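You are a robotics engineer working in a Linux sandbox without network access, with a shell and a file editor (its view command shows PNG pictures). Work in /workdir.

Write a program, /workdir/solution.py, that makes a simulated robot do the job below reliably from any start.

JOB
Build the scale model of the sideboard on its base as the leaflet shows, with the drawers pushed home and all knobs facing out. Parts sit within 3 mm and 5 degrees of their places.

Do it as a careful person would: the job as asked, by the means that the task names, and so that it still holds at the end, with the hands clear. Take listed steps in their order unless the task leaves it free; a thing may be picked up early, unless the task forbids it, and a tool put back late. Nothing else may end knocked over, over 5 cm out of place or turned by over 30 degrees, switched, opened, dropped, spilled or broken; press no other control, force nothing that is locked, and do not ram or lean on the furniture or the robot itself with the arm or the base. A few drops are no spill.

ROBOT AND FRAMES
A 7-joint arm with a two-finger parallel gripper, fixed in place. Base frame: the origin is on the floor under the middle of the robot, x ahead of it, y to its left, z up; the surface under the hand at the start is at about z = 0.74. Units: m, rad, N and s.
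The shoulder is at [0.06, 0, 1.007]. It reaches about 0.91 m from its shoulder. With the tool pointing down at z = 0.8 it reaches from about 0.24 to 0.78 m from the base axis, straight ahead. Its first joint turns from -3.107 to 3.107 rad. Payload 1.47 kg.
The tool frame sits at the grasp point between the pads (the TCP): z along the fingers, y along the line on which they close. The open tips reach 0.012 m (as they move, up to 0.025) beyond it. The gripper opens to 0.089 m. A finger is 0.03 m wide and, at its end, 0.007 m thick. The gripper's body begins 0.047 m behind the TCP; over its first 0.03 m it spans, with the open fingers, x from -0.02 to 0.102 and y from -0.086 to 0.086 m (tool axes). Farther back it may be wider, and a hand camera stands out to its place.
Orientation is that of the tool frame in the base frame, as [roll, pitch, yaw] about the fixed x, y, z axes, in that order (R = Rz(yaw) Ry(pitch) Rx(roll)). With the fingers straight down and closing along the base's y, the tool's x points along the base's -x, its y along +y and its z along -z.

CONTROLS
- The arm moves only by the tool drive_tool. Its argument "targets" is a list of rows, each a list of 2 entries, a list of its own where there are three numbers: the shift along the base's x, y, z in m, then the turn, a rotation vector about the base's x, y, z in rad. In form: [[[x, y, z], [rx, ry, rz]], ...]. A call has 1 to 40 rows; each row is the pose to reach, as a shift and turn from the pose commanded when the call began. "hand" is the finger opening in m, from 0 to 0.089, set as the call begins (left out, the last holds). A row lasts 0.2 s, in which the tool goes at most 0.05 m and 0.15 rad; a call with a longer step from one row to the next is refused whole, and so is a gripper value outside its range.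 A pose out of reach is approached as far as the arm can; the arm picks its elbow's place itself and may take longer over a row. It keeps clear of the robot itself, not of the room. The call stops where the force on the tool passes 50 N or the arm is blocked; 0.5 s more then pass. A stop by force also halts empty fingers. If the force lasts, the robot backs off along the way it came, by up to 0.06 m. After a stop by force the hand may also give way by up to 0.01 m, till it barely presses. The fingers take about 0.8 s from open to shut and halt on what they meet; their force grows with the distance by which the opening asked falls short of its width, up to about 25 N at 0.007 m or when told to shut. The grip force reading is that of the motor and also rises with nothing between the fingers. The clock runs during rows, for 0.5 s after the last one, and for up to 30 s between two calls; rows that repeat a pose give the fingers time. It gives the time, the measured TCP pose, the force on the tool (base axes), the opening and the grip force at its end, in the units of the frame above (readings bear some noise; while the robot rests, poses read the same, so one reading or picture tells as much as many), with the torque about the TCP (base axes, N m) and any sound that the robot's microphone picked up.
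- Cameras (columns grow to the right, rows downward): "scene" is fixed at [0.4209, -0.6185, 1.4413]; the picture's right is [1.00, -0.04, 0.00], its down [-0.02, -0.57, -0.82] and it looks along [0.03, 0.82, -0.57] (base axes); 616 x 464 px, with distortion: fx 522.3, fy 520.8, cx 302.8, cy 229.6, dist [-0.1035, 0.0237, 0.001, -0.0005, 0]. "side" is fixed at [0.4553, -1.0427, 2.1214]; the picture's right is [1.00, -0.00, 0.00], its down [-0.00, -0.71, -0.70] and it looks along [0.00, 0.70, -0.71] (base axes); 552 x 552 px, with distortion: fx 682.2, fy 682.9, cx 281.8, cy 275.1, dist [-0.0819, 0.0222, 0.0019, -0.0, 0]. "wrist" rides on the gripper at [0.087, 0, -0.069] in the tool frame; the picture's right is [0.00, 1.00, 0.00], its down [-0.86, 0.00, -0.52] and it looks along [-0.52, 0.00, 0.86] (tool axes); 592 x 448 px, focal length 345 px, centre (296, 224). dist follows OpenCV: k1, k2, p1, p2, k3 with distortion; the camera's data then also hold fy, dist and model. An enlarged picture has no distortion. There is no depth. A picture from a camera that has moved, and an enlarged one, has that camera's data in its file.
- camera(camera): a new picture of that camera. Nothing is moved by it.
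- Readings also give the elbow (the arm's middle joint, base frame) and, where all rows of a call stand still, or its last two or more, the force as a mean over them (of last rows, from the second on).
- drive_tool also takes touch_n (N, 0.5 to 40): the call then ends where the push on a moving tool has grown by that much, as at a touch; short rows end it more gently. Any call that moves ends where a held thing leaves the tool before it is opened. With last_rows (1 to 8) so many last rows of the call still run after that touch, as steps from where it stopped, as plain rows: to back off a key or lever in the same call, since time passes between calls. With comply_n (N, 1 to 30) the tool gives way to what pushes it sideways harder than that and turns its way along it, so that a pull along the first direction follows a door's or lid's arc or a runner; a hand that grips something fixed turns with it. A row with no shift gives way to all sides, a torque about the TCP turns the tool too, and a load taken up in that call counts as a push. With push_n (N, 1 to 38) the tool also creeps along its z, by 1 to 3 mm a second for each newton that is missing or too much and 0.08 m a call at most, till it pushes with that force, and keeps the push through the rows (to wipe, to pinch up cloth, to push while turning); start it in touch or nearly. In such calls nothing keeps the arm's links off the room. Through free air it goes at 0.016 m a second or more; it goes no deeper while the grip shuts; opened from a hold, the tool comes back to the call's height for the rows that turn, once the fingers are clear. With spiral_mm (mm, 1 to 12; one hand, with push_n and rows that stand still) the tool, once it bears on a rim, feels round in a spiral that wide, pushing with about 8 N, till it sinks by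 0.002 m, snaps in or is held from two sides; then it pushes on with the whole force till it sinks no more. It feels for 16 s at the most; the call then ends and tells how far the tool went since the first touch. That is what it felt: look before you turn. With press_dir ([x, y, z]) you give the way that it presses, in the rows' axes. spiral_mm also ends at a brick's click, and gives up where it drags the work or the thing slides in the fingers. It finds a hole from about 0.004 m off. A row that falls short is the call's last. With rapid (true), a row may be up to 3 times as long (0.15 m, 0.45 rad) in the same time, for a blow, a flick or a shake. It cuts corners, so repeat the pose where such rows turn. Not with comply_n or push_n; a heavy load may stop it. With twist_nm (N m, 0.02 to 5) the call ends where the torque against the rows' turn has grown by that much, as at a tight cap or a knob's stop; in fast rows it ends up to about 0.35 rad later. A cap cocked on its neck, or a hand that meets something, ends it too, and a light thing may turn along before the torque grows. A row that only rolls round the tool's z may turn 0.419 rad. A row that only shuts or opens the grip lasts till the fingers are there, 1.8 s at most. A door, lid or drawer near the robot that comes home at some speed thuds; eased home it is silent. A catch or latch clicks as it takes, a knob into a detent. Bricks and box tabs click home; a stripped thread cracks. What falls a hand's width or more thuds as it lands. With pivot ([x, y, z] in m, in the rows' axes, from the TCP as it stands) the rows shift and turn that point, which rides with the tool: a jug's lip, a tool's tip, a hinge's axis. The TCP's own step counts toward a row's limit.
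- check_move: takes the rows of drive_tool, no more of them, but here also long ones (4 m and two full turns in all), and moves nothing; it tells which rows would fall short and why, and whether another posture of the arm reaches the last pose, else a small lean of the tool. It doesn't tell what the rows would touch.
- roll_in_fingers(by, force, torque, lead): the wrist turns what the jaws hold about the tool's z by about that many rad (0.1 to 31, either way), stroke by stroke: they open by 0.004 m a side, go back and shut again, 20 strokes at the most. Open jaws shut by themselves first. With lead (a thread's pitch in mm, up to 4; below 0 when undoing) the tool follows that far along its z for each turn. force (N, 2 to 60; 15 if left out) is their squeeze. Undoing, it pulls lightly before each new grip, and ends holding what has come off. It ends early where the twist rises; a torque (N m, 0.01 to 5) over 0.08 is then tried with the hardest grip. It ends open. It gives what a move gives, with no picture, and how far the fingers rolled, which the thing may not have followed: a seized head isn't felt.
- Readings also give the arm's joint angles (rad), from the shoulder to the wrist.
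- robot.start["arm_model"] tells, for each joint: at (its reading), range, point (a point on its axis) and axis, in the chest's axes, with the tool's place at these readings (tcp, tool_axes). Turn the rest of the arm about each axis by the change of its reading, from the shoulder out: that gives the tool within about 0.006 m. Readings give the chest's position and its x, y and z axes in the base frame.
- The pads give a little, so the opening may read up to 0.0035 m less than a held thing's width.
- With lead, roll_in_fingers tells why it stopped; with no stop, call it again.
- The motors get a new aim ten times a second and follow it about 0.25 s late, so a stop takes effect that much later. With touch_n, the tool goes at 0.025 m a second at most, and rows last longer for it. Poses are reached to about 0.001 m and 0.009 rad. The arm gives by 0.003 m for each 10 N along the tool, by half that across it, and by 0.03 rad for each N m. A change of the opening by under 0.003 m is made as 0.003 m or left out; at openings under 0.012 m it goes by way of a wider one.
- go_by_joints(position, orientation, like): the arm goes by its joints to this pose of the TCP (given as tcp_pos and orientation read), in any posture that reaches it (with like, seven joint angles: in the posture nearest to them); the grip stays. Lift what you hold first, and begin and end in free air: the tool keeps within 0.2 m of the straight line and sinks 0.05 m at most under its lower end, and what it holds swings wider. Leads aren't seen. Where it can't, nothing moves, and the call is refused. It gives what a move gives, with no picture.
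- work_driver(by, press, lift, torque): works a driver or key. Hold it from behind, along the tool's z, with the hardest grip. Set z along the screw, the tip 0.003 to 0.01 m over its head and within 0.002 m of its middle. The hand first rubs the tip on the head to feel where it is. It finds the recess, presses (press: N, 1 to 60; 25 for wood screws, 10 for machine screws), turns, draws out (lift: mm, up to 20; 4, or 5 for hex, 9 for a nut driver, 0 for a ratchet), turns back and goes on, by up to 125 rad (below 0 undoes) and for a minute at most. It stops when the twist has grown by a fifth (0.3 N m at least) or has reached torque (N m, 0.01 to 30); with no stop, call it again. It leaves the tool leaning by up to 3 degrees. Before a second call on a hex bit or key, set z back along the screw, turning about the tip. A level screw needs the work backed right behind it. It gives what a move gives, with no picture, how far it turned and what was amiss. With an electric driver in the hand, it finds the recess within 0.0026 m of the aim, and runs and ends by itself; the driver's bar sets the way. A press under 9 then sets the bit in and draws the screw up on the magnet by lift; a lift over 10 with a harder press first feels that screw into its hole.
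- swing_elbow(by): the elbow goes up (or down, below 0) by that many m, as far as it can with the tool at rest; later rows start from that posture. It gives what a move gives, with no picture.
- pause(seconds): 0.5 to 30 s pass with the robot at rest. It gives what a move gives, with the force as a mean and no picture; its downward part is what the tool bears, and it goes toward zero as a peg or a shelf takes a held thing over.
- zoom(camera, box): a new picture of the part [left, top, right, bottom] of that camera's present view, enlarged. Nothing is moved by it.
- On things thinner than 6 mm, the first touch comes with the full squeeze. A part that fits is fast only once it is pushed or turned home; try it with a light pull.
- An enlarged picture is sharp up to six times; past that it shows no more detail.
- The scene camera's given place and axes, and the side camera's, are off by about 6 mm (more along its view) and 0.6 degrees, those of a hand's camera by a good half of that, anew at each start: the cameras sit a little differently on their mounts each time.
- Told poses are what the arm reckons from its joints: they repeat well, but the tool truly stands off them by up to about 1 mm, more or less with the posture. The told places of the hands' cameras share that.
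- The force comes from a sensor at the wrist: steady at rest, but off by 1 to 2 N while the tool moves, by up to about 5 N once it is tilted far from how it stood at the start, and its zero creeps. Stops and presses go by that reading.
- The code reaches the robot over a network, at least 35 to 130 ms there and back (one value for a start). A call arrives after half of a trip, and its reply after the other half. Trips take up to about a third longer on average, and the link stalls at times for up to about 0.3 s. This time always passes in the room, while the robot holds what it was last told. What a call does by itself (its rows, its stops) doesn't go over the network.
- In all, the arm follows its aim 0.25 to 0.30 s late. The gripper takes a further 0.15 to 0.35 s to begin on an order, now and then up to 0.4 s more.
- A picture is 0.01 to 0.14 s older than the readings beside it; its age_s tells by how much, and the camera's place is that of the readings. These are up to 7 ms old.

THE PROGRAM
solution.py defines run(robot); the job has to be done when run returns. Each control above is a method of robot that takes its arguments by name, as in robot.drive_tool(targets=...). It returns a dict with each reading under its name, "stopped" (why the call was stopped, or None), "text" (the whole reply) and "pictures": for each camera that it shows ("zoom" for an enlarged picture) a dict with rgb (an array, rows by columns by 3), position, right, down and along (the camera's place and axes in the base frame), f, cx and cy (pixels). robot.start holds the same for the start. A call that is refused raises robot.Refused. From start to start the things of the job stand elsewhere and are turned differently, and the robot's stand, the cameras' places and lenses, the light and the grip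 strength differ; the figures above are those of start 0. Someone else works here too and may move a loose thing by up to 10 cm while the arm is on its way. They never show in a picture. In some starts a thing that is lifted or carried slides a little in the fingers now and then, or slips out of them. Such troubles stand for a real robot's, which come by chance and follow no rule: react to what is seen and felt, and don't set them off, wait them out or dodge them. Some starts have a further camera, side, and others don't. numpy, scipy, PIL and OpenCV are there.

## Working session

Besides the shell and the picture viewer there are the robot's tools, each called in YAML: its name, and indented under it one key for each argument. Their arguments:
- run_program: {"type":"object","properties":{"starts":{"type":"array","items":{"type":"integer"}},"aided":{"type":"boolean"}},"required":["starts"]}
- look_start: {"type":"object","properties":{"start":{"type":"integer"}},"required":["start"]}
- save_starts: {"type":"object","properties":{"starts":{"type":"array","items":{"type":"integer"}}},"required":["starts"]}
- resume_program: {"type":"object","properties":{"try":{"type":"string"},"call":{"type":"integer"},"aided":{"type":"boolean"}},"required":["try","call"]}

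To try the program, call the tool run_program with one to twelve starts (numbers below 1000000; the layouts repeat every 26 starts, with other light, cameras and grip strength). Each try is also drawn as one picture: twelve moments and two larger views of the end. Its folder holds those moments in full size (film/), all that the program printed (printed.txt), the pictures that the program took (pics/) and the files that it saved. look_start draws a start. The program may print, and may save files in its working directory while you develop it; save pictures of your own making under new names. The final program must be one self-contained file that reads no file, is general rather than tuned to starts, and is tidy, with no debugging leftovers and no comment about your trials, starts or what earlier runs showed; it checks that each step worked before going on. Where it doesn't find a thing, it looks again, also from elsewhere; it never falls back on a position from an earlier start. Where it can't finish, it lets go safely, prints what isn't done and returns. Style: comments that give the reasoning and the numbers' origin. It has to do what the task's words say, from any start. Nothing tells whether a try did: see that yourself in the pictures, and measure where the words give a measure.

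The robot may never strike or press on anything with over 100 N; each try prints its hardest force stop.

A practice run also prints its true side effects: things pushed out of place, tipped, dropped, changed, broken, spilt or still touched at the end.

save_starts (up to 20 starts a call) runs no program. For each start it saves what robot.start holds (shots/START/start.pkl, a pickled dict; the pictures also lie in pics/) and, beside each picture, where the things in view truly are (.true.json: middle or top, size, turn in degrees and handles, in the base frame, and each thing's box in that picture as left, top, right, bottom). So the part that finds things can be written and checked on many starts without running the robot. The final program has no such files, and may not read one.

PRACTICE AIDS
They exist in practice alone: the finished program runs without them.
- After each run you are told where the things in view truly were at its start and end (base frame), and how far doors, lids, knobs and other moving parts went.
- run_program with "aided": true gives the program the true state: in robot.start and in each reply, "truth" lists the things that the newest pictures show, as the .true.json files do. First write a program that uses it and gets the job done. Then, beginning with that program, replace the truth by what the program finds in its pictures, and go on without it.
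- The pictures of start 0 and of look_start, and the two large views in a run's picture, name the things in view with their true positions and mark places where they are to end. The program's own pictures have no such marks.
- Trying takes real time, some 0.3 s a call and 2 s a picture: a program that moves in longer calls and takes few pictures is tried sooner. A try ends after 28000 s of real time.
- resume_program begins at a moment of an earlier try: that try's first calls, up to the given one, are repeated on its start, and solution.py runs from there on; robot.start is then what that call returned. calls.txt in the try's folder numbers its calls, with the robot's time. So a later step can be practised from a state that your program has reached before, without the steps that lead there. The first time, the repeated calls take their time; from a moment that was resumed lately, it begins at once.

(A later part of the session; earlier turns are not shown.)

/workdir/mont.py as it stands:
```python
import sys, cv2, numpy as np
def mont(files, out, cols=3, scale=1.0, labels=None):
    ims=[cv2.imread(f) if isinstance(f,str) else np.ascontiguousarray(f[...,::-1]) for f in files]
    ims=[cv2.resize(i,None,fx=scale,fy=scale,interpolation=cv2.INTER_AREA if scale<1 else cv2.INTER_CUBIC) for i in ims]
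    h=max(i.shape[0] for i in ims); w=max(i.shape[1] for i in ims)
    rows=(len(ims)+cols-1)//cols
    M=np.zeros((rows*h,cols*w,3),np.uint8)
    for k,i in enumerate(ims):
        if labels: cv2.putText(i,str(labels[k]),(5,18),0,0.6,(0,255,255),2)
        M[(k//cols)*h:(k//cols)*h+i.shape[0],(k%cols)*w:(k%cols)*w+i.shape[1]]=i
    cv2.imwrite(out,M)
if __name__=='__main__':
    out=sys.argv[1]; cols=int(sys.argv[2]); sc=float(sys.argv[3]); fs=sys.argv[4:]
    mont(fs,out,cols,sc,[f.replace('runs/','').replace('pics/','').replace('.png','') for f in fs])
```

```bash
cd /workdir && cat src/e_bench.py
```

```text
# ---------------------------------------------------------------------------- the bench

BENCH_TOP = Solids.of([block(3000, 3000, (TABLE - 100, TABLE))])
ON_BENCH = pose(TABLE * Z)


class Part(Thing):
    """A part of the kit: in a holder, loose on the bench, in the hand, or seated at a place."""

    def __init__(self, kind, frame, holder=None):
        super().__init__(kind.shape, frame)
        self.kind, self.holder, self.place = kind, holder, None


def resting(shape, turn=np.eye(4)):
    """The pose of the shape, turned so, on the bench top under the robot's origin."""
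    return shifted(turn, (TABLE - shape.solids.at(turn).span(Z)[0]) * Z)


def redness(views, points, blockers):
    """(R - G) / (R + G) at each point: below 0 on the green bench, about 0.2 on the dark wood."""
    total = sum(view.colours(points) * view.shows(points, blockers)[:, None] for view in views)
    return (total[:, 0] - total[:, 1]) / (total[:, 0] + total[:, 1] + 1)


class Bench:
    """What stands where, and the looks by which it is found out."""

    def __init__(self, arm):
        self.arm, self.base, self.fixtures, self.parts = arm, None, [], []
        self.green = self.top = None
        self.cameras = [Camera(arm.robot, name) for name in arm.robot.start["pictures"] if name != "wrist"]

    def obstacles(self, *without):
        return BENCH_TOP + solids_of(thing for thing in self.fixtures + self.parts if thing not in without)

    def look_at(self, point, away, points=(), **choices):
        tool = self.arm.view_pose(point, away, self.obstacles(), **choices)
        if tool is None:
            raise Trouble("the camera cannot get over the spot")
        self.arm.travel(tool, self.obstacles(), opening=89.0)
        return self.arm.look(points)

    def watch(self, points, margin=15.0):
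        """A view of the points from each fixed camera."""
        return [View(camera.picture(camera.whole.told, points, margin), camera.lens, self.arm.solids())
                for camera in self.cameras]

    def sweep(self, bearings, radius):
        """Pictures straight down from 0.6 m above the bench, well above all that stands on it."""
        tools = [self.arm.joints.from_polar([bearing, radius, TABLE + 490, 0, 0, -31.1]) for bearing in bearings]
        if distance(tools[-1], self.arm.at) < distance(tools[0], self.arm.at):
            tools.reverse()
        views = []
        for tool in tools:
            self.arm.travel(tool, self.obstacles(), opening=89.0)
            views.append(self.arm.look())
        return views

    def detect(self, plan, shape, rests, count, known, headings=360, plausible=lambda frame: True):
        """Up to count good fits of the shape that overlap neither each other nor the known things."""
        blockers, spread = solids_of(known), leeway(6, 6, 0.7, 0.3, 0.3, 4)
        fits = []
        for rest in rests:
            for guess in plan.candidates(shape, rest, 3 + 2 * count, headings):
                # From above, a drawer looks much the same whichever way it is turned.
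                for turn in (0, 90, 180, 270) if shape is DRAWER.shape else (0,):
                    turned = pose(guess[:3, 3]) @ spin(Z, turn) @ pose(turn=turn_of(guess))
                    fits.append(refine(plan.views, shape, turned, spread, blockers, reaches=(6, 3, 2)))
        found = []
        for fit in sorted(fits, key=lambda fit: -fit.evidence):
            solids = shape.solids.at(fit.frame)
            if len(found) < count and fit.score > 0.62 and solids.gap(blockers) > -4 and plausible(fit.frame):
                found.append(fit)
                blockers += solids
        return found

    def find_base(self, views):
        plan = Plan(views, np.eye(4), (-300, 850), (-850, 850))
        found = self.detect(plan, BASE, [pose(BASE_TOP * Z)], 1, [], 180)
        if not found:
            raise Trouble("the base is not to be seen")
        frame = pose((*found[0].frame[:2, 3], BASE_TOP)) @ spin(Z, heading(found[0].frame[:3, 0]))
        self.base = Thing(BASE, frame if frame[:2, 1] @ frame[:2, 3] > 0 else frame @ spin(Z, 180))

    def calibrate(self, views):
        """Fits the base, which is level and at a known height, together with the camera's seat.

        It takes views from near and far, with the hand turned as it will be at work. The seat is
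        off by up to 10 mm, too far for the edges to draw it in. So the base is first found in
        each view by itself: the shift of the camera that makes these agree is the first guess.
        """
        lens, base = self.arm.camera.lens, self.base
        lens.offset = np.eye(4)
        rows, places, close_ups = [np.r_[0, 0, 0, 3 * Z]], [3 * BASE_TOP], []
        for x, away, roll, slant in ((0, 330, 0, 0), (-90, 240, 90, 31), (0, 240, 0, 31), (90, 240, -90, 31)):
            view = self.look_at(apply(base.frame, (x, 0, 0)), away, rolls=(roll, 0), slants=(slant, 15))
            fit = locate([view], BASE, base.frame, leeway(24, 24, 12, 0, 0, 1), leeway(5, 5, 5, 0.3, 0.3, 1),
                         Solids(), step=2.0)
            close_ups.append(view)
            if fit.score > 0.7:
                rows += list(np.c_[-view.told[:3, :3], np.eye(3)])
                places += list(fit.frame[:3, 3])
        guess = np.linalg.lstsq(np.r_[rows, 0.1 * np.eye(6)[:3]], np.r_[places, 0, 0, 0], rcond=None)[0]
        lens.offset = pose(guess[:3])
        fit = refine(views + close_ups, BASE, pose((*guess[3:5], BASE_TOP), turn_of(base.frame)),
                     leeway(8, 8, 0.3, 0.05, 0.05, 2), Solids(), reaches=(6, 4, 3, 2, 1, 0.6), calibrate=True)
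        if fit.score < 0.75:
            lens.offset = np.eye(4)
            raise Trouble("the base does not fit its pictures")
        base.frame = fit.frame

    def find_leaflet(self, views):
        """It stands somewhere behind the base and matters only as an obstacle."""
        def fit_from(frame, span):
            return locate(views, LEAFLET, frame, leeway(span, span, 0, 0, 0, span / 3.5), leeway(8, 8, 1, 0.5, 0.5, 3),
                          Solids(), step=5.0)

        guesses = [self.base.frame @ pose((x, y, TABLE - BASE_TOP)) for x in (-160, 0, 160) for y in (180, 330)]
        fits = [fit_from(fit_from(guess, 80).frame, 30) for guess in guesses]
        best = max(fits, key=lambda fit: fit.shown * (fit.score - 0.4))
        return [Thing(LEAFLET, best.frame)] if best.score > 0.45 else []

    def map_top(self, views):
        """Notes where the bare green top shows, on a 10 mm grid; its hull is the bench's outline."""
        grid = np.array(list(itertools.product(range(-700, 700, 10), range(-400, 300, 10), [TABLE - BASE_TOP])))
        points = apply(self.base.frame, grid)
        red = redness(views, points, Solids())
        green = (red < np.percentile(red, 15) / 2).reshape(140, 70).astype(np.uint8)
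        self.green = points[cv2.morphologyEx(green, cv2.MORPH_OPEN, np.ones((3, 3))).ravel() > 0, :2]
        self.top = cv2.convexHull(self.green.astype(np.float32))

    def inside(self, point):
        """How far the point lies within the bench's outline."""
        return cv2.pointPolygonTest(self.top, (float(point[0]), float(point[1])), True)

    def bare_spots(self, radius):
        """Middles of free round patches of the bench, those within easy reach first."""
        tree, spots = cKDTree(self.green), []
        filled = tree.query_ball_point(self.green, radius, return_length=True)
        middles = self.green[filled >= 0.98 * filled.max()]
        things = solids_of(self.fixtures + self.parts)
        for middle in sorted(middles, key=lambda point: abs(np.linalg.norm(point - self.arm.joints.shoulder[:2]) - 520)):
            if all(np.linalg.norm(middle - spot[:2]) > 45 for spot in spots):
                if Solids.of([block(1.6 * radius, 1.6 * radius, (0, 50))]).at(pose((*middle, TABLE))).gap(things) > 5:
                    spots.append(np.r_[middle, 0])
                    yield spots[-1]

    def find_kit(self, views):
        """The holders and the loose parts, roughly; gives the holders with their kinds."""
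        plan = Plan(views, self.base.frame, (-750, 800), (-350, 480))
        known, holders, parts = list(self.fixtures), [], []
        for holder in (TRAY, BOARD_RACK, WALL_RACK):
            found = self.detect(plan, holder.full, [ON_BENCH], 1, known, 360 if holder is TRAY else 180)
            if not found:
                raise Trouble(f"the {holder.name} is not to be seen")
            holders.append((holder, Thing(holder.full, found[0].frame)))
            known.append(holders[-1][1])

        def dark(frame):
            return np.median(redness(views, apply(frame, np.linspace((-170, 0, 6), (170, 0, 6), 30)), Solids())) > 0.06

        for kind, count, options in ((PLANK, 2, {"headings": 180, "plausible": dark}), (DRAWER, 3, {})):
            found = self.detect(plan, kind.shape, [resting(kind.shape)], count, known + parts, **options)
            if len(found) < count:
                raise Trouble(f"a {kind.name} is not to be seen")
            parts += [Part(kind, fit.frame) for fit in found]
        self.fixtures, self.parts = known, parts
        return holders

    def take_stock(self, holder, thing):
        """Looks down on a holder from three sides and tells which part stands in which spot."""
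        spots = np.array([spot[:3, 3] for spot in holder.spots])
        along = np.eye(3)[np.ptp(spots, axis=0).argmax()]
        top = holder.full.solids.span(Z)[1] * Z
        corners = thing.solids().corners()
        views = [self.look_at(apply(thing.frame, top + offset * along), 230, corners) for offset in (-90, 0, 90)]
        thing.frame = refine(views, holder.full, thing.frame, leeway(3, 3, 0.5, 0.2, 0.2, 1), self.obstacles(thing),
                             reaches=(3, 2, 1)).frame
        fits = {}
        for k, spot in enumerate(holder.spots):
            blockers = Shape.joined(holder.members[:k + 1] + holder.members[k + 2:]).solids.at(thing.frame)
            for kind in set(holder.kinds):
                # Uprights may lean in their slots, about their feet.
                foot = thing.frame @ spot @ pose(kind.shape.solids.span(Z)[0] * Z)
                spans = leeway(1, 1, 0, 0, 4 * (holder is WALL_RACK), 0)
                turns = (0,) if any(turn[2, 2] > 0 for turn in kind.alike[1:]) else (0, 180)
                fits[k, kind] = max((locate(views, kind.shape, thing.frame @ spot @ spin(Z, turn), spans,
                                            leeway(2, 2, 0.5, 2, 2, 1), blockers, foot) for turn in turns),
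                                    key=lambda fit: fit.evidence)
        kinds = max(itertools.permutations(holder.kinds), key=lambda order: sum(fits[entry].evidence for entry in enumerate(order)))
        thing.shape = holder.shape
        self.parts += [Part(kind, fits[k, kind].frame, thing) for k, kind in enumerate(kinds)]

    def settle(self, camera, views):
        """Corrects a fixed camera's pose by what the hand camera has found; gives whether that worked."""
        things = [thing for thing in self.fixtures + self.parts if thing.shape is not LEAFLET]
        whole, told = Shape.joined([(thing.shape, thing.frame) for thing in things]), camera.whole.told
        # It is told to within about 6 mm and 0.6 degrees; the search covers three times that.
        fit = locate(views, whole, np.eye(4), leeway(0, 0, 0, 2, 2, 2), leeway(6, 6, 12, 0.5, 0.5, 0.5),
                     self.obstacles(*things), told, step=4.0)
        camera.lens.offset = inverse(told) @ inverse(fit.frame) @ told
        return fit.score > 0.6

    def survey(self):
        """Finds everything; while something is missing, pictures from other places are added."""
        views, calibrated = [], False
        for bearings, radius in ((range(-90, 109, 33), 560), (range(-75, 106, 30), 420), (range(-80, 101, 20), 640)):
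            views += self.sweep(bearings, radius)
            try:
                if not calibrated:
                    self.find_base(views)
                    self.fixtures = [self.base] + self.find_leaflet(views)
                    self.calibrate(views)
                    calibrated = True
                self.map_top(views)
                holders = self.find_kit(views)
                break
            except Trouble as trouble:
                missing = trouble
        else:
            raise missing
        outline = solids_of([self.base] + [thing for _, thing in holders]).corners()
        watched = []
        for holder, thing in sorted(holders, key=lambda entry: heading(entry[1].frame[:3, 3])):
            self.take_stock(holder, thing)
            watched.append(self.watch(outline, 30.0))
        self.cameras = [camera for camera, views in zip(self.cameras, zip(*watched)) if self.settle(camera, views)]

    def find_again(self, part):
        """Looks for a part that is not where it was: round that spot first, then all over the bench."""
        known = [thing for thing in self.fixtures + self.parts if thing is not part]
        spot = np.r_[part.frame[:2, 3], TABLE]
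        near = [self.look_at(spot + shift * self.base.frame[:3, 0], 400) for shift in (-70, 70)]
        for wide in (False, True):
            if wide:
                plan = Plan(self.sweep(range(-60, 109, 24), 560), self.base.frame, (-750, 800), (-350, 480))
            else:
                plan = Plan(near, pose(spot), (-330, 330), (-330, 330))
            found = self.detect(plan, part.shape, [resting(part.shape, turn) for turn in part.kind.lying], 1, known)
            if found:
                part.frame, part.holder = found[0].frame, None
                return
        raise Trouble(f"a {part.kind.name} is lost")
```

```bash
cd /workdir && cat src/f_job.py; cat dev/hook.py; cat dev/brief.sh; cat dev/rec.py
```

```text
# ---------------------------------------------------------------------------- planning

class Grasp:
    """The tool's pose in the part's frame, and how far the tips reach below the part's top."""

    PAD = np.array([(x, 0, -z) for x in np.linspace(-15, 15, 11) for z in range(38)])

    def __init__(self, handle, up, depth, flip, pitch, roll):
        closing = flip * handle.axis
        tool = np.eye(4)
        tool[:3, :3] = np.c_[np.cross(closing, -up), closing, -up]
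        tool = tool @ spin(Y, pitch) @ spin(X, roll)
        # The patch of the pad that lies on the part is centred on the handle.
        pad = apply(tool, self.PAD)
        heights = pad @ up - (pad @ up).min()
        patch = pad[heights <= depth].mean(0)
        sink = depth + handle.width / 2 * abs(np.sin(np.radians(roll)))
        tip = handle.centre - patch + up * (handle.halves @ np.abs(up) - sink + patch @ up - (pad @ up).min())
        self.tool = shifted(tool, tip - tool[:3, 2] * tip_reach(handle.width))
        self.width, self.opening, self.depth = handle.width, handle.opening, sink
        self.release = min(max(handle.width + 7, 12.0), 89.0)
        self.cost = handle.cost + abs(pitch) / 20 + abs(roll) / 4


def grasps_for(part):
    """Ways to pinch the part as it lies, the plainest first."""
    upward = part.frame[2, :3]
    up = np.sign(upward) * np.eye(3)[np.abs(upward).argmax()]
    grasps = []
    for handle in part.kind.handles:
        half = handle.halves @ np.abs(up)
        # The tips keep 1.3 mm above the bench, and need 3.5 mm of the part to hold on to.
        depth = min(2 * half, apply(part.frame, handle.centre + half * up)[2] - TABLE - 1.3)
        if handle.axis @ up == 0 and depth > 3.5 and handle.centre @ up + half > part.shape.solids.span(up)[1] - 10:
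            grasps += [Grasp(handle, up, depth, flip, pitch, roll) for flip in (-1, 1) for roll in handle.rolls
                       for pitch in (0, -8, 8, -18, 18, -30, 30, -45, 45, -60, 60)]
    return sorted(grasps, key=lambda grasp: grasp.cost)


class Move:
    """A part, the grasp on it, and the pose in which it is to be let go at a place."""

    def __init__(self, part, grasp, place, goal, cost):
        self.part, self.grasp, self.place, self.goal, self.cost = part, grasp, place, goal, cost


class Planner:
    """Works out, without moving, how the hand can bring a part to its place."""

    def __init__(self, joints, bench):
        self.joints, self.bench = joints, bench

    def effort(self, tool, openings, obstacles, way=-Z, stroke=0.0):
        """What it costs the hand to come to this pose along the way and to leave it upwards."""
        if self.joints.spare_reach(tool) < 2 or self.joints.spare_reach(shifted(tool, -way * (stroke + 20))) < 2:
            return np.inf
        body, least = sum((fingers(opening) for opening in openings), HAND_BODY), 5.0
        for shift in (0 * Z, 10 * Z, 25 * Z, -way * stroke / 2):
            least = body.at(shifted(tool, shift)).gap(obstacles, least)
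            if least < 0.6:
                return np.inf
        return 0.3 * max(0.0, 3 - least) + self.joints.strain(tool)

    def effort_at(self, place, goal, grasp, tool, obstacles):
        """The least effort of delivering to the place, and how far short of it the part is let go."""
        for short in place.shorts:
            effort = self.effort(shifted(goal @ tool, -short * place.way), (grasp.width, grasp.release), obstacles,
                                 place.way, place.stroke - short)
            if effort < np.inf:
                break
        return effort, short

    def direct(self, parts, places, limit=np.inf):
        """The easiest move of one of the parts to one of the places, or None."""
        best = None
        for part in parts:
            obstacles = self.bench.obstacles(part)
            for grasp in grasps_for(part):
                if grasp.cost >= limit:
                    break
                taking = grasp.cost + self.effort(part.frame @ grasp.tool, (grasp.width, grasp.opening), obstacles)
                if taking < limit and fingers(grasp.opening - 2).at(grasp.tool).gap(part.shape.solids) > 0:
                    for place, turn in itertools.product(places, part.kind.alike):
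                        cost = taking + self.effort_at(place, place.frame @ turn, grasp, grasp.tool, obstacles)[0]
                        if cost < limit:
                            best, limit = Move(part, grasp, place, place.frame @ turn, cost), cost
        return best

    def easy_from(self, part, frame, place, limit):
        """Whether the part could go straight to the place if it lay at this pose."""
        kept, part.frame = part.frame, frame
        move = self.direct([part], [place], limit)
        part.frame = kept
        return move is not None

    def by_way_of_bench(self, parts, place):
        """A move to a bare spot from which the part can be taken as its place needs, or None."""
        shape, spots = place.kind.shape, []
        radius = np.linalg.norm(shape.points[:, :2], axis=1).max() + 8
        for middle in itertools.islice(self.bench.bare_spots(radius), 8 if radius < 100 else 0):
            for turn in range(0, 360, 45):
                frame = pose(middle) @ spin(Z, heading(place.frame[:3, 0]) + turn) @ resting(shape)
                if self.easy_from(parts[0], frame, place, 1.0):
                    spots.append(Place(place.kind, frame, -Z, 3))
        return self.direct(parts, spots)

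    def drag(self, parts, place):
        """A part, a pose with the shut fingertips on it, and a shift that frees it; or None."""
        for length, part, angle in itertools.product((20, 35, 55, 80, 110), parts, range(-90, 270, 45)):
            way = (place.frame @ spin(Z, angle))[:3, 0]
            others = solids_of(thing for thing in self.bench.fixtures + self.bench.parts if thing is not part)
            room = min(part.solids().gap(others) - 0.5, 4.0)
            # It goes 10 mm further than needed, since it may lag behind the fingers.
            shift = (length + 10) * way
            if (all(part.solids().at(pose(share * shift)).gap(others) > room for share in np.linspace(0.2, 1, 5))
                    and self.bench.inside(part.frame[:3, 3] + shift) > 25
                    and self.easy_from(part, shifted(part.frame, length * way), place, 3.0)):
                tool = self.press_on(part, shift)
                if tool is not None:
                    return part, tool, shift
        return None

    def press_on(self, part, shift):
        """The easiest pose in which the shut fingertips bear on the part's middle all along the shift."""
        obstacles, best, limit = self.bench.obstacles(part).grown(2.0), None, np.inf
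        for lean, turn, axis in itertools.product((0, -15, 15, -30, 30), range(0, 360, 90), (X, Y)):
            tool = spin(Z, heading(part.frame[:3, 0]) + turn) @ spin(X, 180) @ spin(axis, lean)
            corners = fingers(0.0).at(tool).corners().reshape(-1, 3)
            tip = corners[corners[:, 2] < corners[:, 2].min() + 0.5].mean(0)
            tool = touching(shifted(tool, part.frame[:3, 3] - tip), -Z, 0.0, part.solids())
            cost = abs(lean) / 20 + (axis is Y) + sum(self.effort(shifted(tool, share * shift), (0.0,), obstacles)
                                                      for share in (0, 0.5, 1))
            if cost < limit:
                best, limit = tool, cost
        return best


# ---------------------------------------------------------------------------- the job

class Builder:
    """Picks parts up and puts them in their places."""

    def __init__(self, arm, bench):
        self.arm, self.bench, self.planner = arm, bench, Planner(arm.joints, bench)
        self.part = self.grasp = self.held = self.origin = None

    # ------------------------------------------------------------------------ seeing

    def look_round(self, part, place, frame):
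        """Views of the part, at about this pose, and its place; also the hand's error against the place.

        The arm's own idea of its pose is off by up to 1 mm, differently in each posture, and the
        fixed cameras' by as much. So each view is first shifted to agree with the things round
        the place. The fixed cameras matter: the hand's camera sees a pinched board edge on.
        """
        points = (part.shape.solids.at(frame) + part.shape.solids.at(place.frame)).corners()
        guides = [place.holder] if place.holder else [self.bench.base] + [
            wall for wall in self.bench.parts if wall.place and wall.kind in (END, DIVIDER) and wall is not part]
        guide = Shape.joined([(thing.shape, inverse(place.frame) @ thing.frame) for thing in guides])
        blockers = self.bench.obstacles(part, *guides) + part.shape.solids.at(frame)
        views, errors = [self.arm.look(points)] + self.bench.watch(points), []
        for view in views:
            fit = refine([view], guide, place.frame, leeway(1, 1, 0.3, 0.03, 0.03, 0.15), blockers)
            errors.append(place.frame @ inverse(fit.frame) if fit.score > 0.6 else np.eye(4))
            view.told = errors[-1] @ view.told
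        views[0].robot = views[0].robot.at(errors[0])
        return views, errors[0]

    def look_in_hand(self, place):
        """Measures how the part sits between the pads; gives the shift of the place, as the arm reckons."""
        part = self.part
        views, error = self.look_round(part, place, self.arm.at @ self.held)
        tool, others = error @ self.arm.at, self.bench.obstacles(part)
        pivot = tool @ pose((tip_reach(self.grasp.width) - self.grasp.depth / 2) * Z)
        spread = leeway(1.0, 0.7, 1.0, 0.7, 1.0, 0.7)
        fit = refine(views, part.shape, tool @ self.held, spread, others, pivot)
        # Between flat pads it can only slide along them and turn about their normal.
        slid = locate(views, part.shape, tool @ self.held, leeway(10, 0, 10, 0, 15, 0), spread, others, pivot)
        if slid.score > fit.score + 0.03:
            fit = slid
        if fit.score < 0.55:
            raise Trouble(f"the {part.kind.name} does not sit in the hand as it should")
        self.held, part.frame = inverse(tool) @ fit.frame, fit.frame
        return inverse(error)

    def come_over(self, part, tool, height, opening):
        """Goes over the tool pose and measures the part from there; gives the pose, moved with the part."""
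        arm, before = self.arm, part.frame
        hover = arm.joints.within_reach(shifted(tool, height * Z))
        stations = [hover]
        if part.kind is PLANK:
            # Its ends are out of sight from the middle.
            stations.insert(0, shifted(hover, 150 * hover[:3, 0] * (1, 1, 0) + 70 * Z))
        views = []
        for station in stations:
            arm.travel(station, self.bench.obstacles(), opening=opening)
            views.append(arm.look(part.solids().corners()))
        fit = locate(views, part.shape, part.frame, leeway(6, 6, 0, 0, 0, 4), leeway(2, 2, 0.4, 0.5, 0.5, 1.5),
                     self.bench.obstacles(part))
        if fit.score < 0.7:
            raise Trouble(f"the {part.kind.name} is not where it was")
        part.frame = fit.frame
        return part.frame @ inverse(before) @ tool

    # ------------------------------------------------------------------------ handling

    def pick(self, part, grasp):
        arm = self.arm
        tool = self.come_over(part, part.frame @ grasp.tool, grasp.depth + 35, grasp.opening)
        if arm.go(shifted(tool, (grasp.depth + 5) * Z)) or arm.feel(tool) > 1.0:
            raise Trouble(f"the fingers met something on their way to the {part.kind.name}")
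        arm.grip(0.0)
        if abs(arm.opening - grasp.width) > 2.0:
            raise Trouble(f"the fingers did not close on the {part.kind.name}")
        self.part, self.grasp, self.held = part, grasp, inverse(grasp.tool)
        self.origin = Place(part.kind, part.frame, -Z, 18 if part.holder else 3, holder=part.holder)
        if arm.go(shifted(tool, 20 * Z), 10.0):
            raise Trouble(f"the {part.kind.name} did not come up")

    def drag(self, part, tool, shift):
        """Slides the part over the bench under the fingertips, whose rubber grips better than the bench."""
        arm = self.arm
        tool = self.come_over(part, tool, 40, 0.0)
        arm.go(shifted(tool, 6 * Z))
        arm.feel(shifted(tool, -3 * Z), 4.0)
        start = arm.aim
        arm.follow([start] * 3 + arm.line(shifted(start, shift), 5.0), push_n=6, press_dir=[0, 0, -1])
        part.frame = shifted(part.frame, (arm.at - start)[:3, 3] * (1, 1, 0))
        arm.aim = arm.at
        arm.go(shifted(arm.aim, 25 * Z))

    def slide_in(self, tool, way, beyond):
        """Feels along the way to the tool pose, giving way to chamfers; gives how far short it ends."""
        arm, unloaded = self.arm, self.arm.force
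        for _ in range(4):
            left = arm.feel(shifted(tool, beyond * way)) - beyond
            if left < 1.2:
                break
            # Pressed 2 mm further, about 5 N, a chamfer pushes towards the opening.
            stop = arm.aim
            arm.follow([shifted(stop, 2.0 * way)] * 2)
            push = arm.force - unloaded
            aside = push - (push @ way) * way
            print(f"  left {left:.1f} push {(push @ tool[:3, :3]).round(1)} moment {(arm.moment @ tool[:3, :3]).round(2)}")
            if np.linalg.norm(aside) < 0.8 and -push @ way > 1.5:
                break
            nudge = 0.5 * aside / max(np.linalg.norm(aside), 0.8)
            tool = shifted(tool, nudge)
            arm.go(shifted(stop, nudge - way))
        return left

    def put(self, place, goal):
        """Brings the held part along the place's way, by touch, and lets it go."""
        arm, part, obstacles = self.arm, self.part, self.bench.obstacles(self.part)

        def tool_at(shift, back):
            return shifted(shift @ goal @ inverse(self.held), place.lift - back * place.way)

        arm.travel(tool_at(np.eye(4), place.stroke + 25), obstacles, part.shape.solids.at(self.held))
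        shift = self.look_in_hand(place)
        across = [axis for axis in goal[:3, :3].T if abs(axis @ place.way) < 0.5]
        for offset in ((0, 0), (0, 0), (1, 0), (-1, 0), (0, 1), (0, -1)):
            if arm.go(tool_at(shift, place.stroke + 4)):
                raise Trouble(f"the {part.kind.name} touched something")
            shift = shifted(self.look_in_hand(place), np.dot(offset, across))
            effort, short = self.planner.effort_at(place, goal, self.grasp, inverse(self.held), obstacles)
            if effort == np.inf:
                raise Trouble(f"the {part.kind.name} has slid too far in the fingers")
            arm.go(tool_at(shift, place.stroke + 3))
            left = self.slide_in(tool_at(shift, short), place.way, 0.0 if short else 3.5)
            print(f"  left {left:.1f} short {short}")
            if left < 1.2:
                break
        else:
            raise Trouble(f"the {part.kind.name} does not go in")
        arm.grip(self.grasp.release)
        part.frame, part.holder, self.part = goal, place.holder, None
        arm.go(shifted(arm.aim, (self.grasp.depth + 6) * Z), 15.0)
        if short:
            self.push_home(part, place, tool_at(shift, 0), short)

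    def push_home(self, part, place, tool, short):
        """Pushes the part the rest of its way with the fingers; tool is where they would hold it there."""
        arm = self.arm
        arm.grip(12.0)
        # A drawer is pushed by its knob, a plank on its middle.
        tool = shifted(tool, -9 * Z * (part.kind is DRAWER))
        home = touching(tool, place.way, 12.0, part.solids())
        start = shifted(home, -(short + 5) * place.way)
        arm.go(shifted(start, max(0.0, (arm.aim - start)[2, 3]) * Z))
        arm.go(start, 15.0)
        left = arm.feel(shifted(home, 5 * place.way), 6.0) - 5
        print(f"  pushed {left:.1f}")
        arm.go(start, 15.0)

    def check(self, part, place):
        """Looks at the part that was let go; gives whether it is seated."""
        arm, others = self.arm, self.bench.obstacles(part)
        arm.go(shifted(arm.aim, 30 * Z), hand=0.05 if arm.opening < 50 else arm.opening / 1000)
        views, _ = self.look_round(part, place, part.frame)
        fit = locate(views, part.shape, part.frame, leeway(3, 3, 7, 0, 0, 0), leeway(1, 1, 2, 1, 1, 1), others)
        seen = fit.frame
        print(f"  seated: {apply(inverse(part.frame), seen[:3, 3]).round(1)} {angle_between(seen, part.frame):.1f} {fit.score:.2f}")
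        return fit.score > 0.6 and distance(seen, part.frame) < 2.0 and angle_between(seen, part.frame) < 3.0

    def recover(self, part):
        """Frees the hand and finds out where the part is now."""
        arm = self.arm
        arm.go(arm.joints.within_reach(shifted(arm.aim, 40 * Z)), 15.0)
        if self.part and arm.opening > self.grasp.width - 2:
            self.put(self.origin, self.origin.frame)
        else:
            self.part = None
            self.bench.find_again(part)

    def fill(self, place):
        parts = [part for part in self.bench.parts if part.kind is place.kind and part.place is None]
        for _ in range(5):
            move = self.planner.direct(parts, [place]) or self.planner.by_way_of_bench(parts, place)
            drag = None if move else self.planner.drag(parts, place)
            if not (move or drag):
                raise Trouble(f"no {place.kind.name} can be reached")
            part = move.part if move else drag[0]
            try:
                if drag:
                    self.drag(*drag)
                    continue
                self.pick(part, move.grasp)
                self.put(move.place, move.goal)
                if move.place is place:
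                    self.check(part, place)
                    part.place = place
                    return
            except Trouble as trouble:
                print("Trouble:", trouble)
                self.recover(part)
        raise Trouble(f"the {place.kind.name} would not go in its place")


def run(robot):
    arm = Arm(robot)
    bench = Bench(arm)
    arm.unfold()
    bench.survey()
    builder = Builder(arm, bench)
    for step in STEPS:
        for place in step:
            builder.fill(place.at(bench.base.frame))
    arm.go(shifted(arm.aim, 100 * Z))
# ---- dev hook
import pickle as _pickle, sys as _sys, traceback as _tb, time as _time
_LOG=open('log.txt','w'); _N=[0]; _REC=[]; _DEPTH=[0]; _T=[0.0]
_print=print
def print(*a):
    _print(*a,file=_LOG); _LOG.flush()
def _ps(F):
    return '(%.1f %.1f %.1f | %.1f %.1f %.1f)'%(*F[:3,3],*np.degrees(turn_of(F)))
def _name(shape):
    for k,v in globals().items():
        if v is shape or getattr(v,'shape',None) is shape or getattr(v,'full',None) is shape: return k
    return 'guide'
def _wrap(fn):
    def inner(views,shape,start,*a,**k):
        _DEPTH[0]+=1
        try: fit=fn(views,shape,start,*a,**k)
        finally: _DEPTH[0]-=1
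        caller=_sys._getframe(1).f_code.co_name
        if _DEPTH[0]==0 and caller not in ('detect','fit_from','<genexpr>'):
            print('    #%d %s %s %s pics %s score %.2f shown %d d=%s'%(len(_REC),caller,fn.__name__,_name(shape),[v.number for v in views][-3:],fit.score,fit.shown,_ps(inverse(start)@fit.frame)))
            _REC.append(dict(caller=caller,fn=fn.__name__,views=[v.number for v in views],shape=_name(shape),start=start,args=[_plain(x) for x in a],kw={n:_plain(x) for n,x in k.items()},frame=fit.frame,tolds=[v.told for v in views],guide=_plain(shape) if _name(shape)=='guide' and len(shape.points)<4000 else None))
        return fit
    return inner
def _plain(x):
    if isinstance(x,Solids): return ('Solids',x.axes,x.centres,x.halves)
    if isinstance(x,Shape): return ('Shape',_plain(x.solids),*[getattr(x,n).astype(np.float32) for n in ('points','tangents','normals','chamfers','weights')])
    return x
refine=_wrap(refine); locate=_wrap(locate)
_VIEWS=[]; _vinit=View.__init__
_LENSES=[]
def _init(self,picture,lens,robot=Solids()):
    _vinit(self,picture,lens,robot); self.number=len(_VIEWS)
    if lens not in _LENSES: _LENSES.append(lens)
    _VIEWS.append(dict(png=cv2.imencode('.jpg',picture['rgb'],[1,97,cv2.IMWRITE_JPEG_SAMPLING_FACTOR,cv2.IMWRITE_JPEG_SAMPLING_FACTOR_444])[1],told=self.told,f=self.focal,c=self.centre,robot=_plain(robot),lens=_LENSES.index(lens),call=_R[0].n))
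View.__init__=_init
_CALLS=[]
class _Robot:
    def __init__(s,r): s.r=r; s.start=r.start; s.Refused=r.Refused; s.n=0
    def __getattr__(s,name):
        f=getattr(s.r,name)
        def call(**k):
            rep=f(**k); s.n+=1; _T[0]=rep.get('time_s',_T[0])
            _CALLS.append((s.n,name,k,{a:b for a,b in rep.items() if a not in ('pictures','truth')}))
            if rep.get('stopped'): print('      call %d t=%.0f %s stopped: %s F=%s w=%.1f'%(s.n,_T[0],name,rep['stopped'][:150],rep.get('contact_force'),1000*rep.get('gripper_width',0)))
            extra=[l for l in rep.get('text','').split('\n') if any(w in l.lower() for w in ('sound','heard','short','thud','click'))]
            if extra and not rep.get('stopped'): print('      call %d t=%.0f text: %s'%(s.n,_T[0],' | '.join(extra)[:200]))
            return rep
        return call
def _trace(cls,name,show):
    f=getattr(cls,name)
    def inner(self,*a,**k):
        print('%s call %d t=%.0f cpu=%.0f: %s'%(name,_R[0].n,_T[0],_time.process_time(),show(self,*a)))
        return f(self,*a,**k)
    setattr(cls,name,inner)
_R=[None]
_trace(Builder,'pick',lambda s,p,g:'%s at %s cost %.2f tool %s'%(p.kind.name,_ps(p.frame),g.cost,np.round(s.arm.joints.polar(p.frame@g.tool))))
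_trace(Builder,'put',lambda s,p,g:'%s w=%.1f q=%s'%(_ps(inverse(s.bench.base.frame)@g),s.arm.opening,s.arm.angles.round(1)))
_trace(Builder,'fill',lambda s,p:'===== %s lens %s'%(p.kind.name,_ps(s.arm.camera.lens.offset)))
_trace(Builder,'drag',lambda s,p,t,sh:'%s at %s by %s tool %s'%(p.kind.name,_ps(inverse(s.bench.base.frame)@p.frame),sh.round(),np.round(s.arm.joints.polar(t))))
_trace(Bench,'find_again',lambda s,p:'%s at %s'%(p.kind.name,_ps(p.frame)))
_STATES=[]
def _state(b):
    return dict(base=b.base.frame,fixtures=[(_name(t.shape),t.frame) for t in b.fixtures],green=b.green,top=b.top,
        parts=[(_name(p.shape),p.frame,b.fixtures.index(p.holder) if p.holder else None,p.place is not None) for p in b.parts])
_fill=Builder.fill
def _fill2(self,place):
    _STATES.append(_state(self.bench))
    try: _fill(self,place)
    except Trouble as t:
        print('Trouble (gave up):',t); _print('gave up:',t)
        self.arm.grip(min(89,self.arm.opening+15)); self.part=None
        self.arm.go(self.arm.joints.within_reach(shifted(self.arm.aim,80*Z)))
        self.bench.parts=[p for p in self.bench.parts if p is not _LAST[0] or p.place]
Builder.fill=_fill2
_LAST=[None]; _recover=Builder.recover
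def _recover2(self,part):
    _LAST[0]=part; _print('trouble t=%.0f %s'%(_T[0],_sys.exc_info()[1])[:110] if False else ('trouble t=%.0f %s'%(_T[0],_sys.exc_info()[1]))[:120])
    _R[0].camera(camera='scene')
    _recover(self,part)
Builder.recover=_recover2
_run=run
def run(robot):
    _R[0]=_Robot(robot)
    try: _run(_R[0])
    except Exception:
        t=_tb.format_exc(); print(t); _print(t[-400:])
    finally:
        _pickle.dump(dict(views=_VIEWS,rec=_REC,states=_STATES,lenses=[l.offset for l in _LENSES],calls=_CALLS,start={k:v for k,v in robot.start.items() if k!="pictures"}),open('rec.pkl','wb'))
        _print('end t=%.0f cpu=%.0f'%(_T[0],_time.process_time()))
#!/bin/bash
# short digest of a run's log
grep -E "fill call|left|pushed|Trouble|drag call|find_again|seated|text:" /workdir/runs/$1/log.txt | sed -E 's/fill call ([0-9]+) t=([0-9]+) cpu=[0-9]+: ===== ([a-z ]+) lens.*/\n[\1] \3:/; s/ short 0(\.0)?$//; s/  +/ /g; s/ moment .*//' | tr '\n' '~' | sed 's/~~/\n/g; s/~/;/g' | cut -c1-${2:-420}
from dev.lib import *
def loadrec(run):
    R=pickle.load(open(f'/workdir/runs/{run}/rec.pkl','rb'))
    lenses=[Lens() for l in R['lenses']]
    for l,o in zip(lenses,R['lenses']): l.offset=o
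    class L:
        def __getitem__(s,i):
            d=R['views'][i]; t=d['told']
            v=View(dict(rgb=cv2.imdecode(d['png'],1),f=d['f'],cx=d['c'][0],cy=d['c'][1],right=t[:3,0],down=t[:3,1],along=t[:3,2],position=t[:3,3]/1000),lenses[d['lens']],unplain(d['robot'])); v.number=i
            return v
        def __len__(s): return len(R['views'])
        def of(s,r):
            vs=[s[i] for i in r['views']]
            for v,t in zip(vs,r['tolds']): v.told=t
            return vs
    return L(),R['rec'],R
def unplain(x):
    if isinstance(x,tuple) and x and isinstance(x[0],str):
        if x[0]=='Solids': return Solids(*x[1:])
        s=Shape.__new__(Shape); s.solids=unplain(x[1]); s.points,s.tangents,s.normals,s.chamfers,s.weights=[a.astype(float) for a in x[2:]]
        return s
    return x
def shape_of(r):
    if r['shape']=='guide': return unplain(r['guide'])
    g=globals()[r['shape']]
    return g if isinstance(g,Shape) else g.shape
def blockers_of(r): return [unplain(x) for x in r['args'] if isinstance(x,tuple) and isinstance(x[0],str)][0]
if __name__=='__main__':
    run=sys.argv[1]; V,rec,R=loadrec(run)
    ims=[]
    for a in sys.argv[2:]:
        if a[0]=='r':
            r=rec[int(a[1:])]
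            ims+=[draw(v,[Thing(shape_of(r),r['frame'])],1,blockers_of(r)) for v in V.of(r)[-3:]]
        else: ims.append(V[int(a)].image.astype(np.uint8))
    ims=[cv2.resize(i,(592,448)) for i in ims]
    mont(ims,'v/a.png',min(3,len(ims)) if len(ims)!=4 else 2,1.0 if len(ims)<=6 else 0.8)
```

```bash
cd /workdir; dev/brief.sh 013_start2 600; echo; echo ------; dev/brief.sh 013_start4 600; grep -E "settle" runs/013_start*/log.txt
```

```text
;[48] end:; left 0.5; seated: [-0.1 -0.1 0.2] 0.1 0.95
[70] end:; left 0.1; seated: [-0. 0.1 -0.2] 0.0 0.90
[92] divider:; left 5.3 push [-0.4 -0.1 0.5]; left 0.1; seated: [ 0.1 -0. -0.1] 0.0 0.90
[117] divider:; left 0.2; seated: [-0.1 0. -0.1] 0.1 0.90
[139] divider:; left -0.1; seated: [-0.1 0.1 -0.1] 0.4 0.91
[161] wide shelf:; left 0.1; seated: [-0.7 0.4 -0. ] 0.2 0.96
[183] narrow shelf:; left -0.0; seated: [-1.4 0.1 0.2] 0.3 0.99
[205] narrow shelf:; left 2.5 push [-0.6 0.7 -3.6]; left 2.5; left -0.1; seated: [ 1.4 -0.1 0.1] 0.2 1.00
[236] wide shelf:; left 0.3; seated: [-3.5 0.3 0.1] 0.1 0.96
[258] wide backboard:; left 0.1; seated: [0.3 0. 0.2] 0.0 0.99
[280] narrow backboard:; left 0.4; seated: [-2.2 0.1 -0.1] 0.4 1.00
[302] narrow backboard:; left 89.3 push [ 0.1 0.1 -0. ]; left 0.1; seated: [-1.9 0.1 0. ] 0.5 1.00
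[327] wide backboard:; left 89.2 push [-0.1 -0. 0. ]; left 0.2; seated: [-1.3 0.4 0.2] 0.3 1.00
[352] drawer:; left 0.0 short 12; pushed -5.0; seated: [ 1.4 -1.4 1.4] 0.5 0.86
[379] drawer:;Trouble: the drawer is not where it was;find_again call 383 t=576 cpu=93: drawer at (771.0 -31.5 760.7 | 0.0 -0.0 -99.9); call 394 t=599 drive_tool stopped: stopped in row 5: the held thing left the tool; the commanded pose is now the measured one F=[1.0, -0.3, 0.3] w=0.0;Trouble: the arm stopped on its way: stopped in row 5: the held thing left the tool; the commanded pose is now the measured one;find_again call 396 t=601 cpu=95: drawer at (763.9 184.3 760.7 | 0.1 -0.3 -164.3); left 0.0 short 12; pushed -5.0; seated: [-0.9 -0.4 -0. ] 0.3 0.92
[427] drawer:; left -3.5; call 453 t=695 drive_tool stopped: stopped in row 5: the held thing left the tool; the commanded pose is now the measured one F=[0.9, 0.3, 0.0] w=0.0;Trouble: the arm stopped on its way: stopped in row 5: the held thing left the tool; the commanded pose is now the measured one;find_again call 455 t=697 cpu=103: drawer at (59.2 612.3 760.7 | 0.2 0.0 -45.1); left -1.4; seated: [ 0.4 -0.2 0. ] 0.4 0.91
[481] door:; left 0.1; seated: [0.3 0.2 0.2] 0.2 0.91
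[504] door:; left 0.3; seated: [0.3 0.4 0.2] 0.3 0.92
[526] top plank:; left 5.3 push [-0.3 0.3 -0.1]; left 0.2; seated: [ 0.1 0.1 -0.1] 0.3 0.96
[553] top plank:;drag call 553 t=830 cpu=119: top plank at (-13.2 -96.3 -26.6 | 0.1 -0.0 3.8) by [-32. -32. 0.] tool [ 39. 399. 776. -80. 3. -15.];Trouble: the top plank is not where it was;find_again call 567 t=852 cpu=120: top plank at (343.1 218.6 745.1 | 0.0 0.1 -41.5); call 580 t=882 drive_tool stopped: stopped in row 9: the held thing left the tool; the commanded pose is now the measured one F=[0.9, 0.4, 0.4] w=0.0;Trouble: the arm stopped on its way: stopped in row 9: the held thing left the tool; the commanded pose is now the measured one;find_again call 582 t=883 cpu=124: top plank at

------
;[48] end:; left 0.0; seated: [-0.1 -0.1 -0.1] 0.1 0.91
[70] end:; left 0.2; seated: [ 0. 0.1 -0. ] 0.3 0.91
[92] divider:; left 0.6; seated: [ 0.1 0.1 -0.1] 0.2 0.89
[114] divider:; left 0.2; seated: [ 0.1 -0.1 -0. ] 0.3 0.87
[136] divider:; left 0.1; seated: [0. 0.1 0. ] 0.1 0.86
[158] wide shelf:; left 1.6 push [ 0.1 2.5 -3.5]; left -0.1; seated: [-0.6 0.2 0.3] 0.3 0.92
[183] narrow shelf:; left 0.1; seated: [1.1 0.2 0.4] 0.5 0.98
[205] narrow shelf:; left 1.4 push [-0.4 0.4 -0.3]; left 0.2; seated: [ 1.2 -0. 1. ] 0.7 0.96
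[230] wide shelf:; left 0.3; seated: [0.5 0.3 0.1] 0.1 0.93
[252] wide backboard:; left 0.6; seated: [ 0.5 -0.3 0.4] 0.3 0.99
[274] narrow backboard:; left 0.6; seated: [-1.5 0.1 0.3] 0.1 1.00
[296] narrow backboard:; left 0.3; seated: [0.2 0.2 0.4] 0.1 1.00
[318] wide backboard:; left 90.0 push [0.3 0.7 0.2]; left 0.5; seated: [0.4 0.2 0.3] 0.2 0.99
[343] drawer:; left 0.0 short 12; pushed -5.0; seated: [ 1.9 0.7 -2.6] 0.7 1.00
[370] drawer:; left 0.0 short 12; pushed -5.0; seated: [-0.2 0.1 -0.9] 0.2 0.99
[397] drawer:; left 0.6; left -0.7; seated: [-0. -0.3 0.1] 0.6 0.95
[438] door:; left 0.6; seated: [-0.1 0.3 0.3] 0.0 0.94
[460] door:; left 0.4; seated: [ 0.2 -0.1 0.3] 0.1 0.94
[482] top plank:; left 5.5 push [ 0.5 0.7 -3. ]; left 0.3; seated: [ 0.5 0.4 -0.9] 0.5 0.89
[509] top plank:; left 0.0 short 4.7; pushed 0.2; seated: [-0.9 -0.7 -1.4] 0.4 0.93;
runs/013_start2/log.txt:    #8 settle locate guide pics [17, 22, 27] score 0.90 shown 5507 d=(2.0 8.2 11.8 | 0.2 0.1 -0.1)
runs/013_start2/log.txt:    #9 settle locate guide pics [18, 23, 28] score 0.94 shown 6349 d=(12.0 9.4 -0.9 | 0.2 -0.1 -0.2)
runs/013_start4/log.txt:    #8 settle locate guide pics [17, 22, 27] score 0.90 shown 4728 d=(26.5 8.3 -17.5 | 0.4 -0.5 0.0)
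runs/013_start4/log.txt:    #9 settle locate guide pics [18, 23, 28] score 0.88 shown 5036 d=(12.5 5.7 -5.6 | 0.2 -0.4 0.0)
```

```bash
cd /workdir && ls runs/013_start2 runs/013_start2/film; ls runs | tail -20; cat dev/lib.py
```

```text
runs/013_start2:
calls.txt
film
film.png
log.txt
pics
printed.txt
rec.pkl
solution.py

runs/013_start2/film:
00_0s.png
01_24s.png
02_105s.png
03_143s.png
04_185s.png
05_262s.png
06_333s.png
07_459s.png
08_569s.png
09_672s.png
10_882s.png
11_936s.png
007_start3
007_start4
007_start5
007_start6
007_start7
007_start8
007_start9
008_start0
009_start0
010_start0
011_start0
011_start3
012_start1
012_start2
012_start3
012_start4
012_start5
012_start6
013_start2
013_start4
import sys,pickle,json,time,glob,os
sys.path.insert(0,'/workdir')
import numpy as np, cv2
from mont import mont
SRC=['a_geom','b_vision','c_arm']+[os.path.basename(f)[:-3] for f in sorted(glob.glob('/workdir/src/[d-z]_*.py'))]
exec(compile('\n\n'.join(open(f'/workdir/src/{n}.py').read() for n in SRC),'/tmp/all.py','exec'))
open('/tmp/all.py','w').write('\n\n'.join(open(f'/workdir/src/{n}.py').read() for n in SRC))
def mkview(d,lens,opening=89.):
    t=d['told']
    return View(dict(rgb=d['rgb'],f=d['f'],cx=d['c'][0],cy=d['c'][1],right=t[:3,0],down=t[:3,1],along=t[:3,2],position=t[:3,3]/1000),lens,d.get('opening',opening))
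def load(run,lens=None):
    lens=lens or Lens()
    return [mkview(d,lens) for d in pickle.load(open(f'/workdir/runs/{run}/views.pkl','rb'))]
def truth(s):
    f=glob.glob(f'/workdir/shots/{s}/pics/*side.true.json')
    out={}
    for g in glob.glob(f'/workdir/shots/{s}/pics/*.true.json'):
        t=json.load(open(g))
        if len(t)>len(out): out=t
    return out
def draw(view,things,scale=2,blockers=None,cols=((255,0,0),(0,255,255),(255,255,0),(255,0,255))):
    img=cv2.resize(np.clip(view.image,0,255).astype(np.uint8),None,fx=scale,fy=scale,interpolation=cv2.INTER_CUBIC)
    for k,t in enumerate(things):
        pts,n,w=view.edges(t.shape,t.frame,blockers or Solids())
        px=(view.pixels(apply(inverse(view.camera)@t.frame,pts))+0.5)*scale-0.5
        for p in px: cv2.circle(img,(int(round(p[0]*16)),int(round(p[1]*16))),12,cols[k%len(cols)],-1,cv2.LINE_AA,4)
    return img
def ps(F):
    e=Rotation.from_matrix(F[:3,:3]).as_euler('xyz',degrees=True)
    return '(%.1f %.1f %.1f | %.1f %.1f %.1f)'%(*F[:3,3],*e)
```

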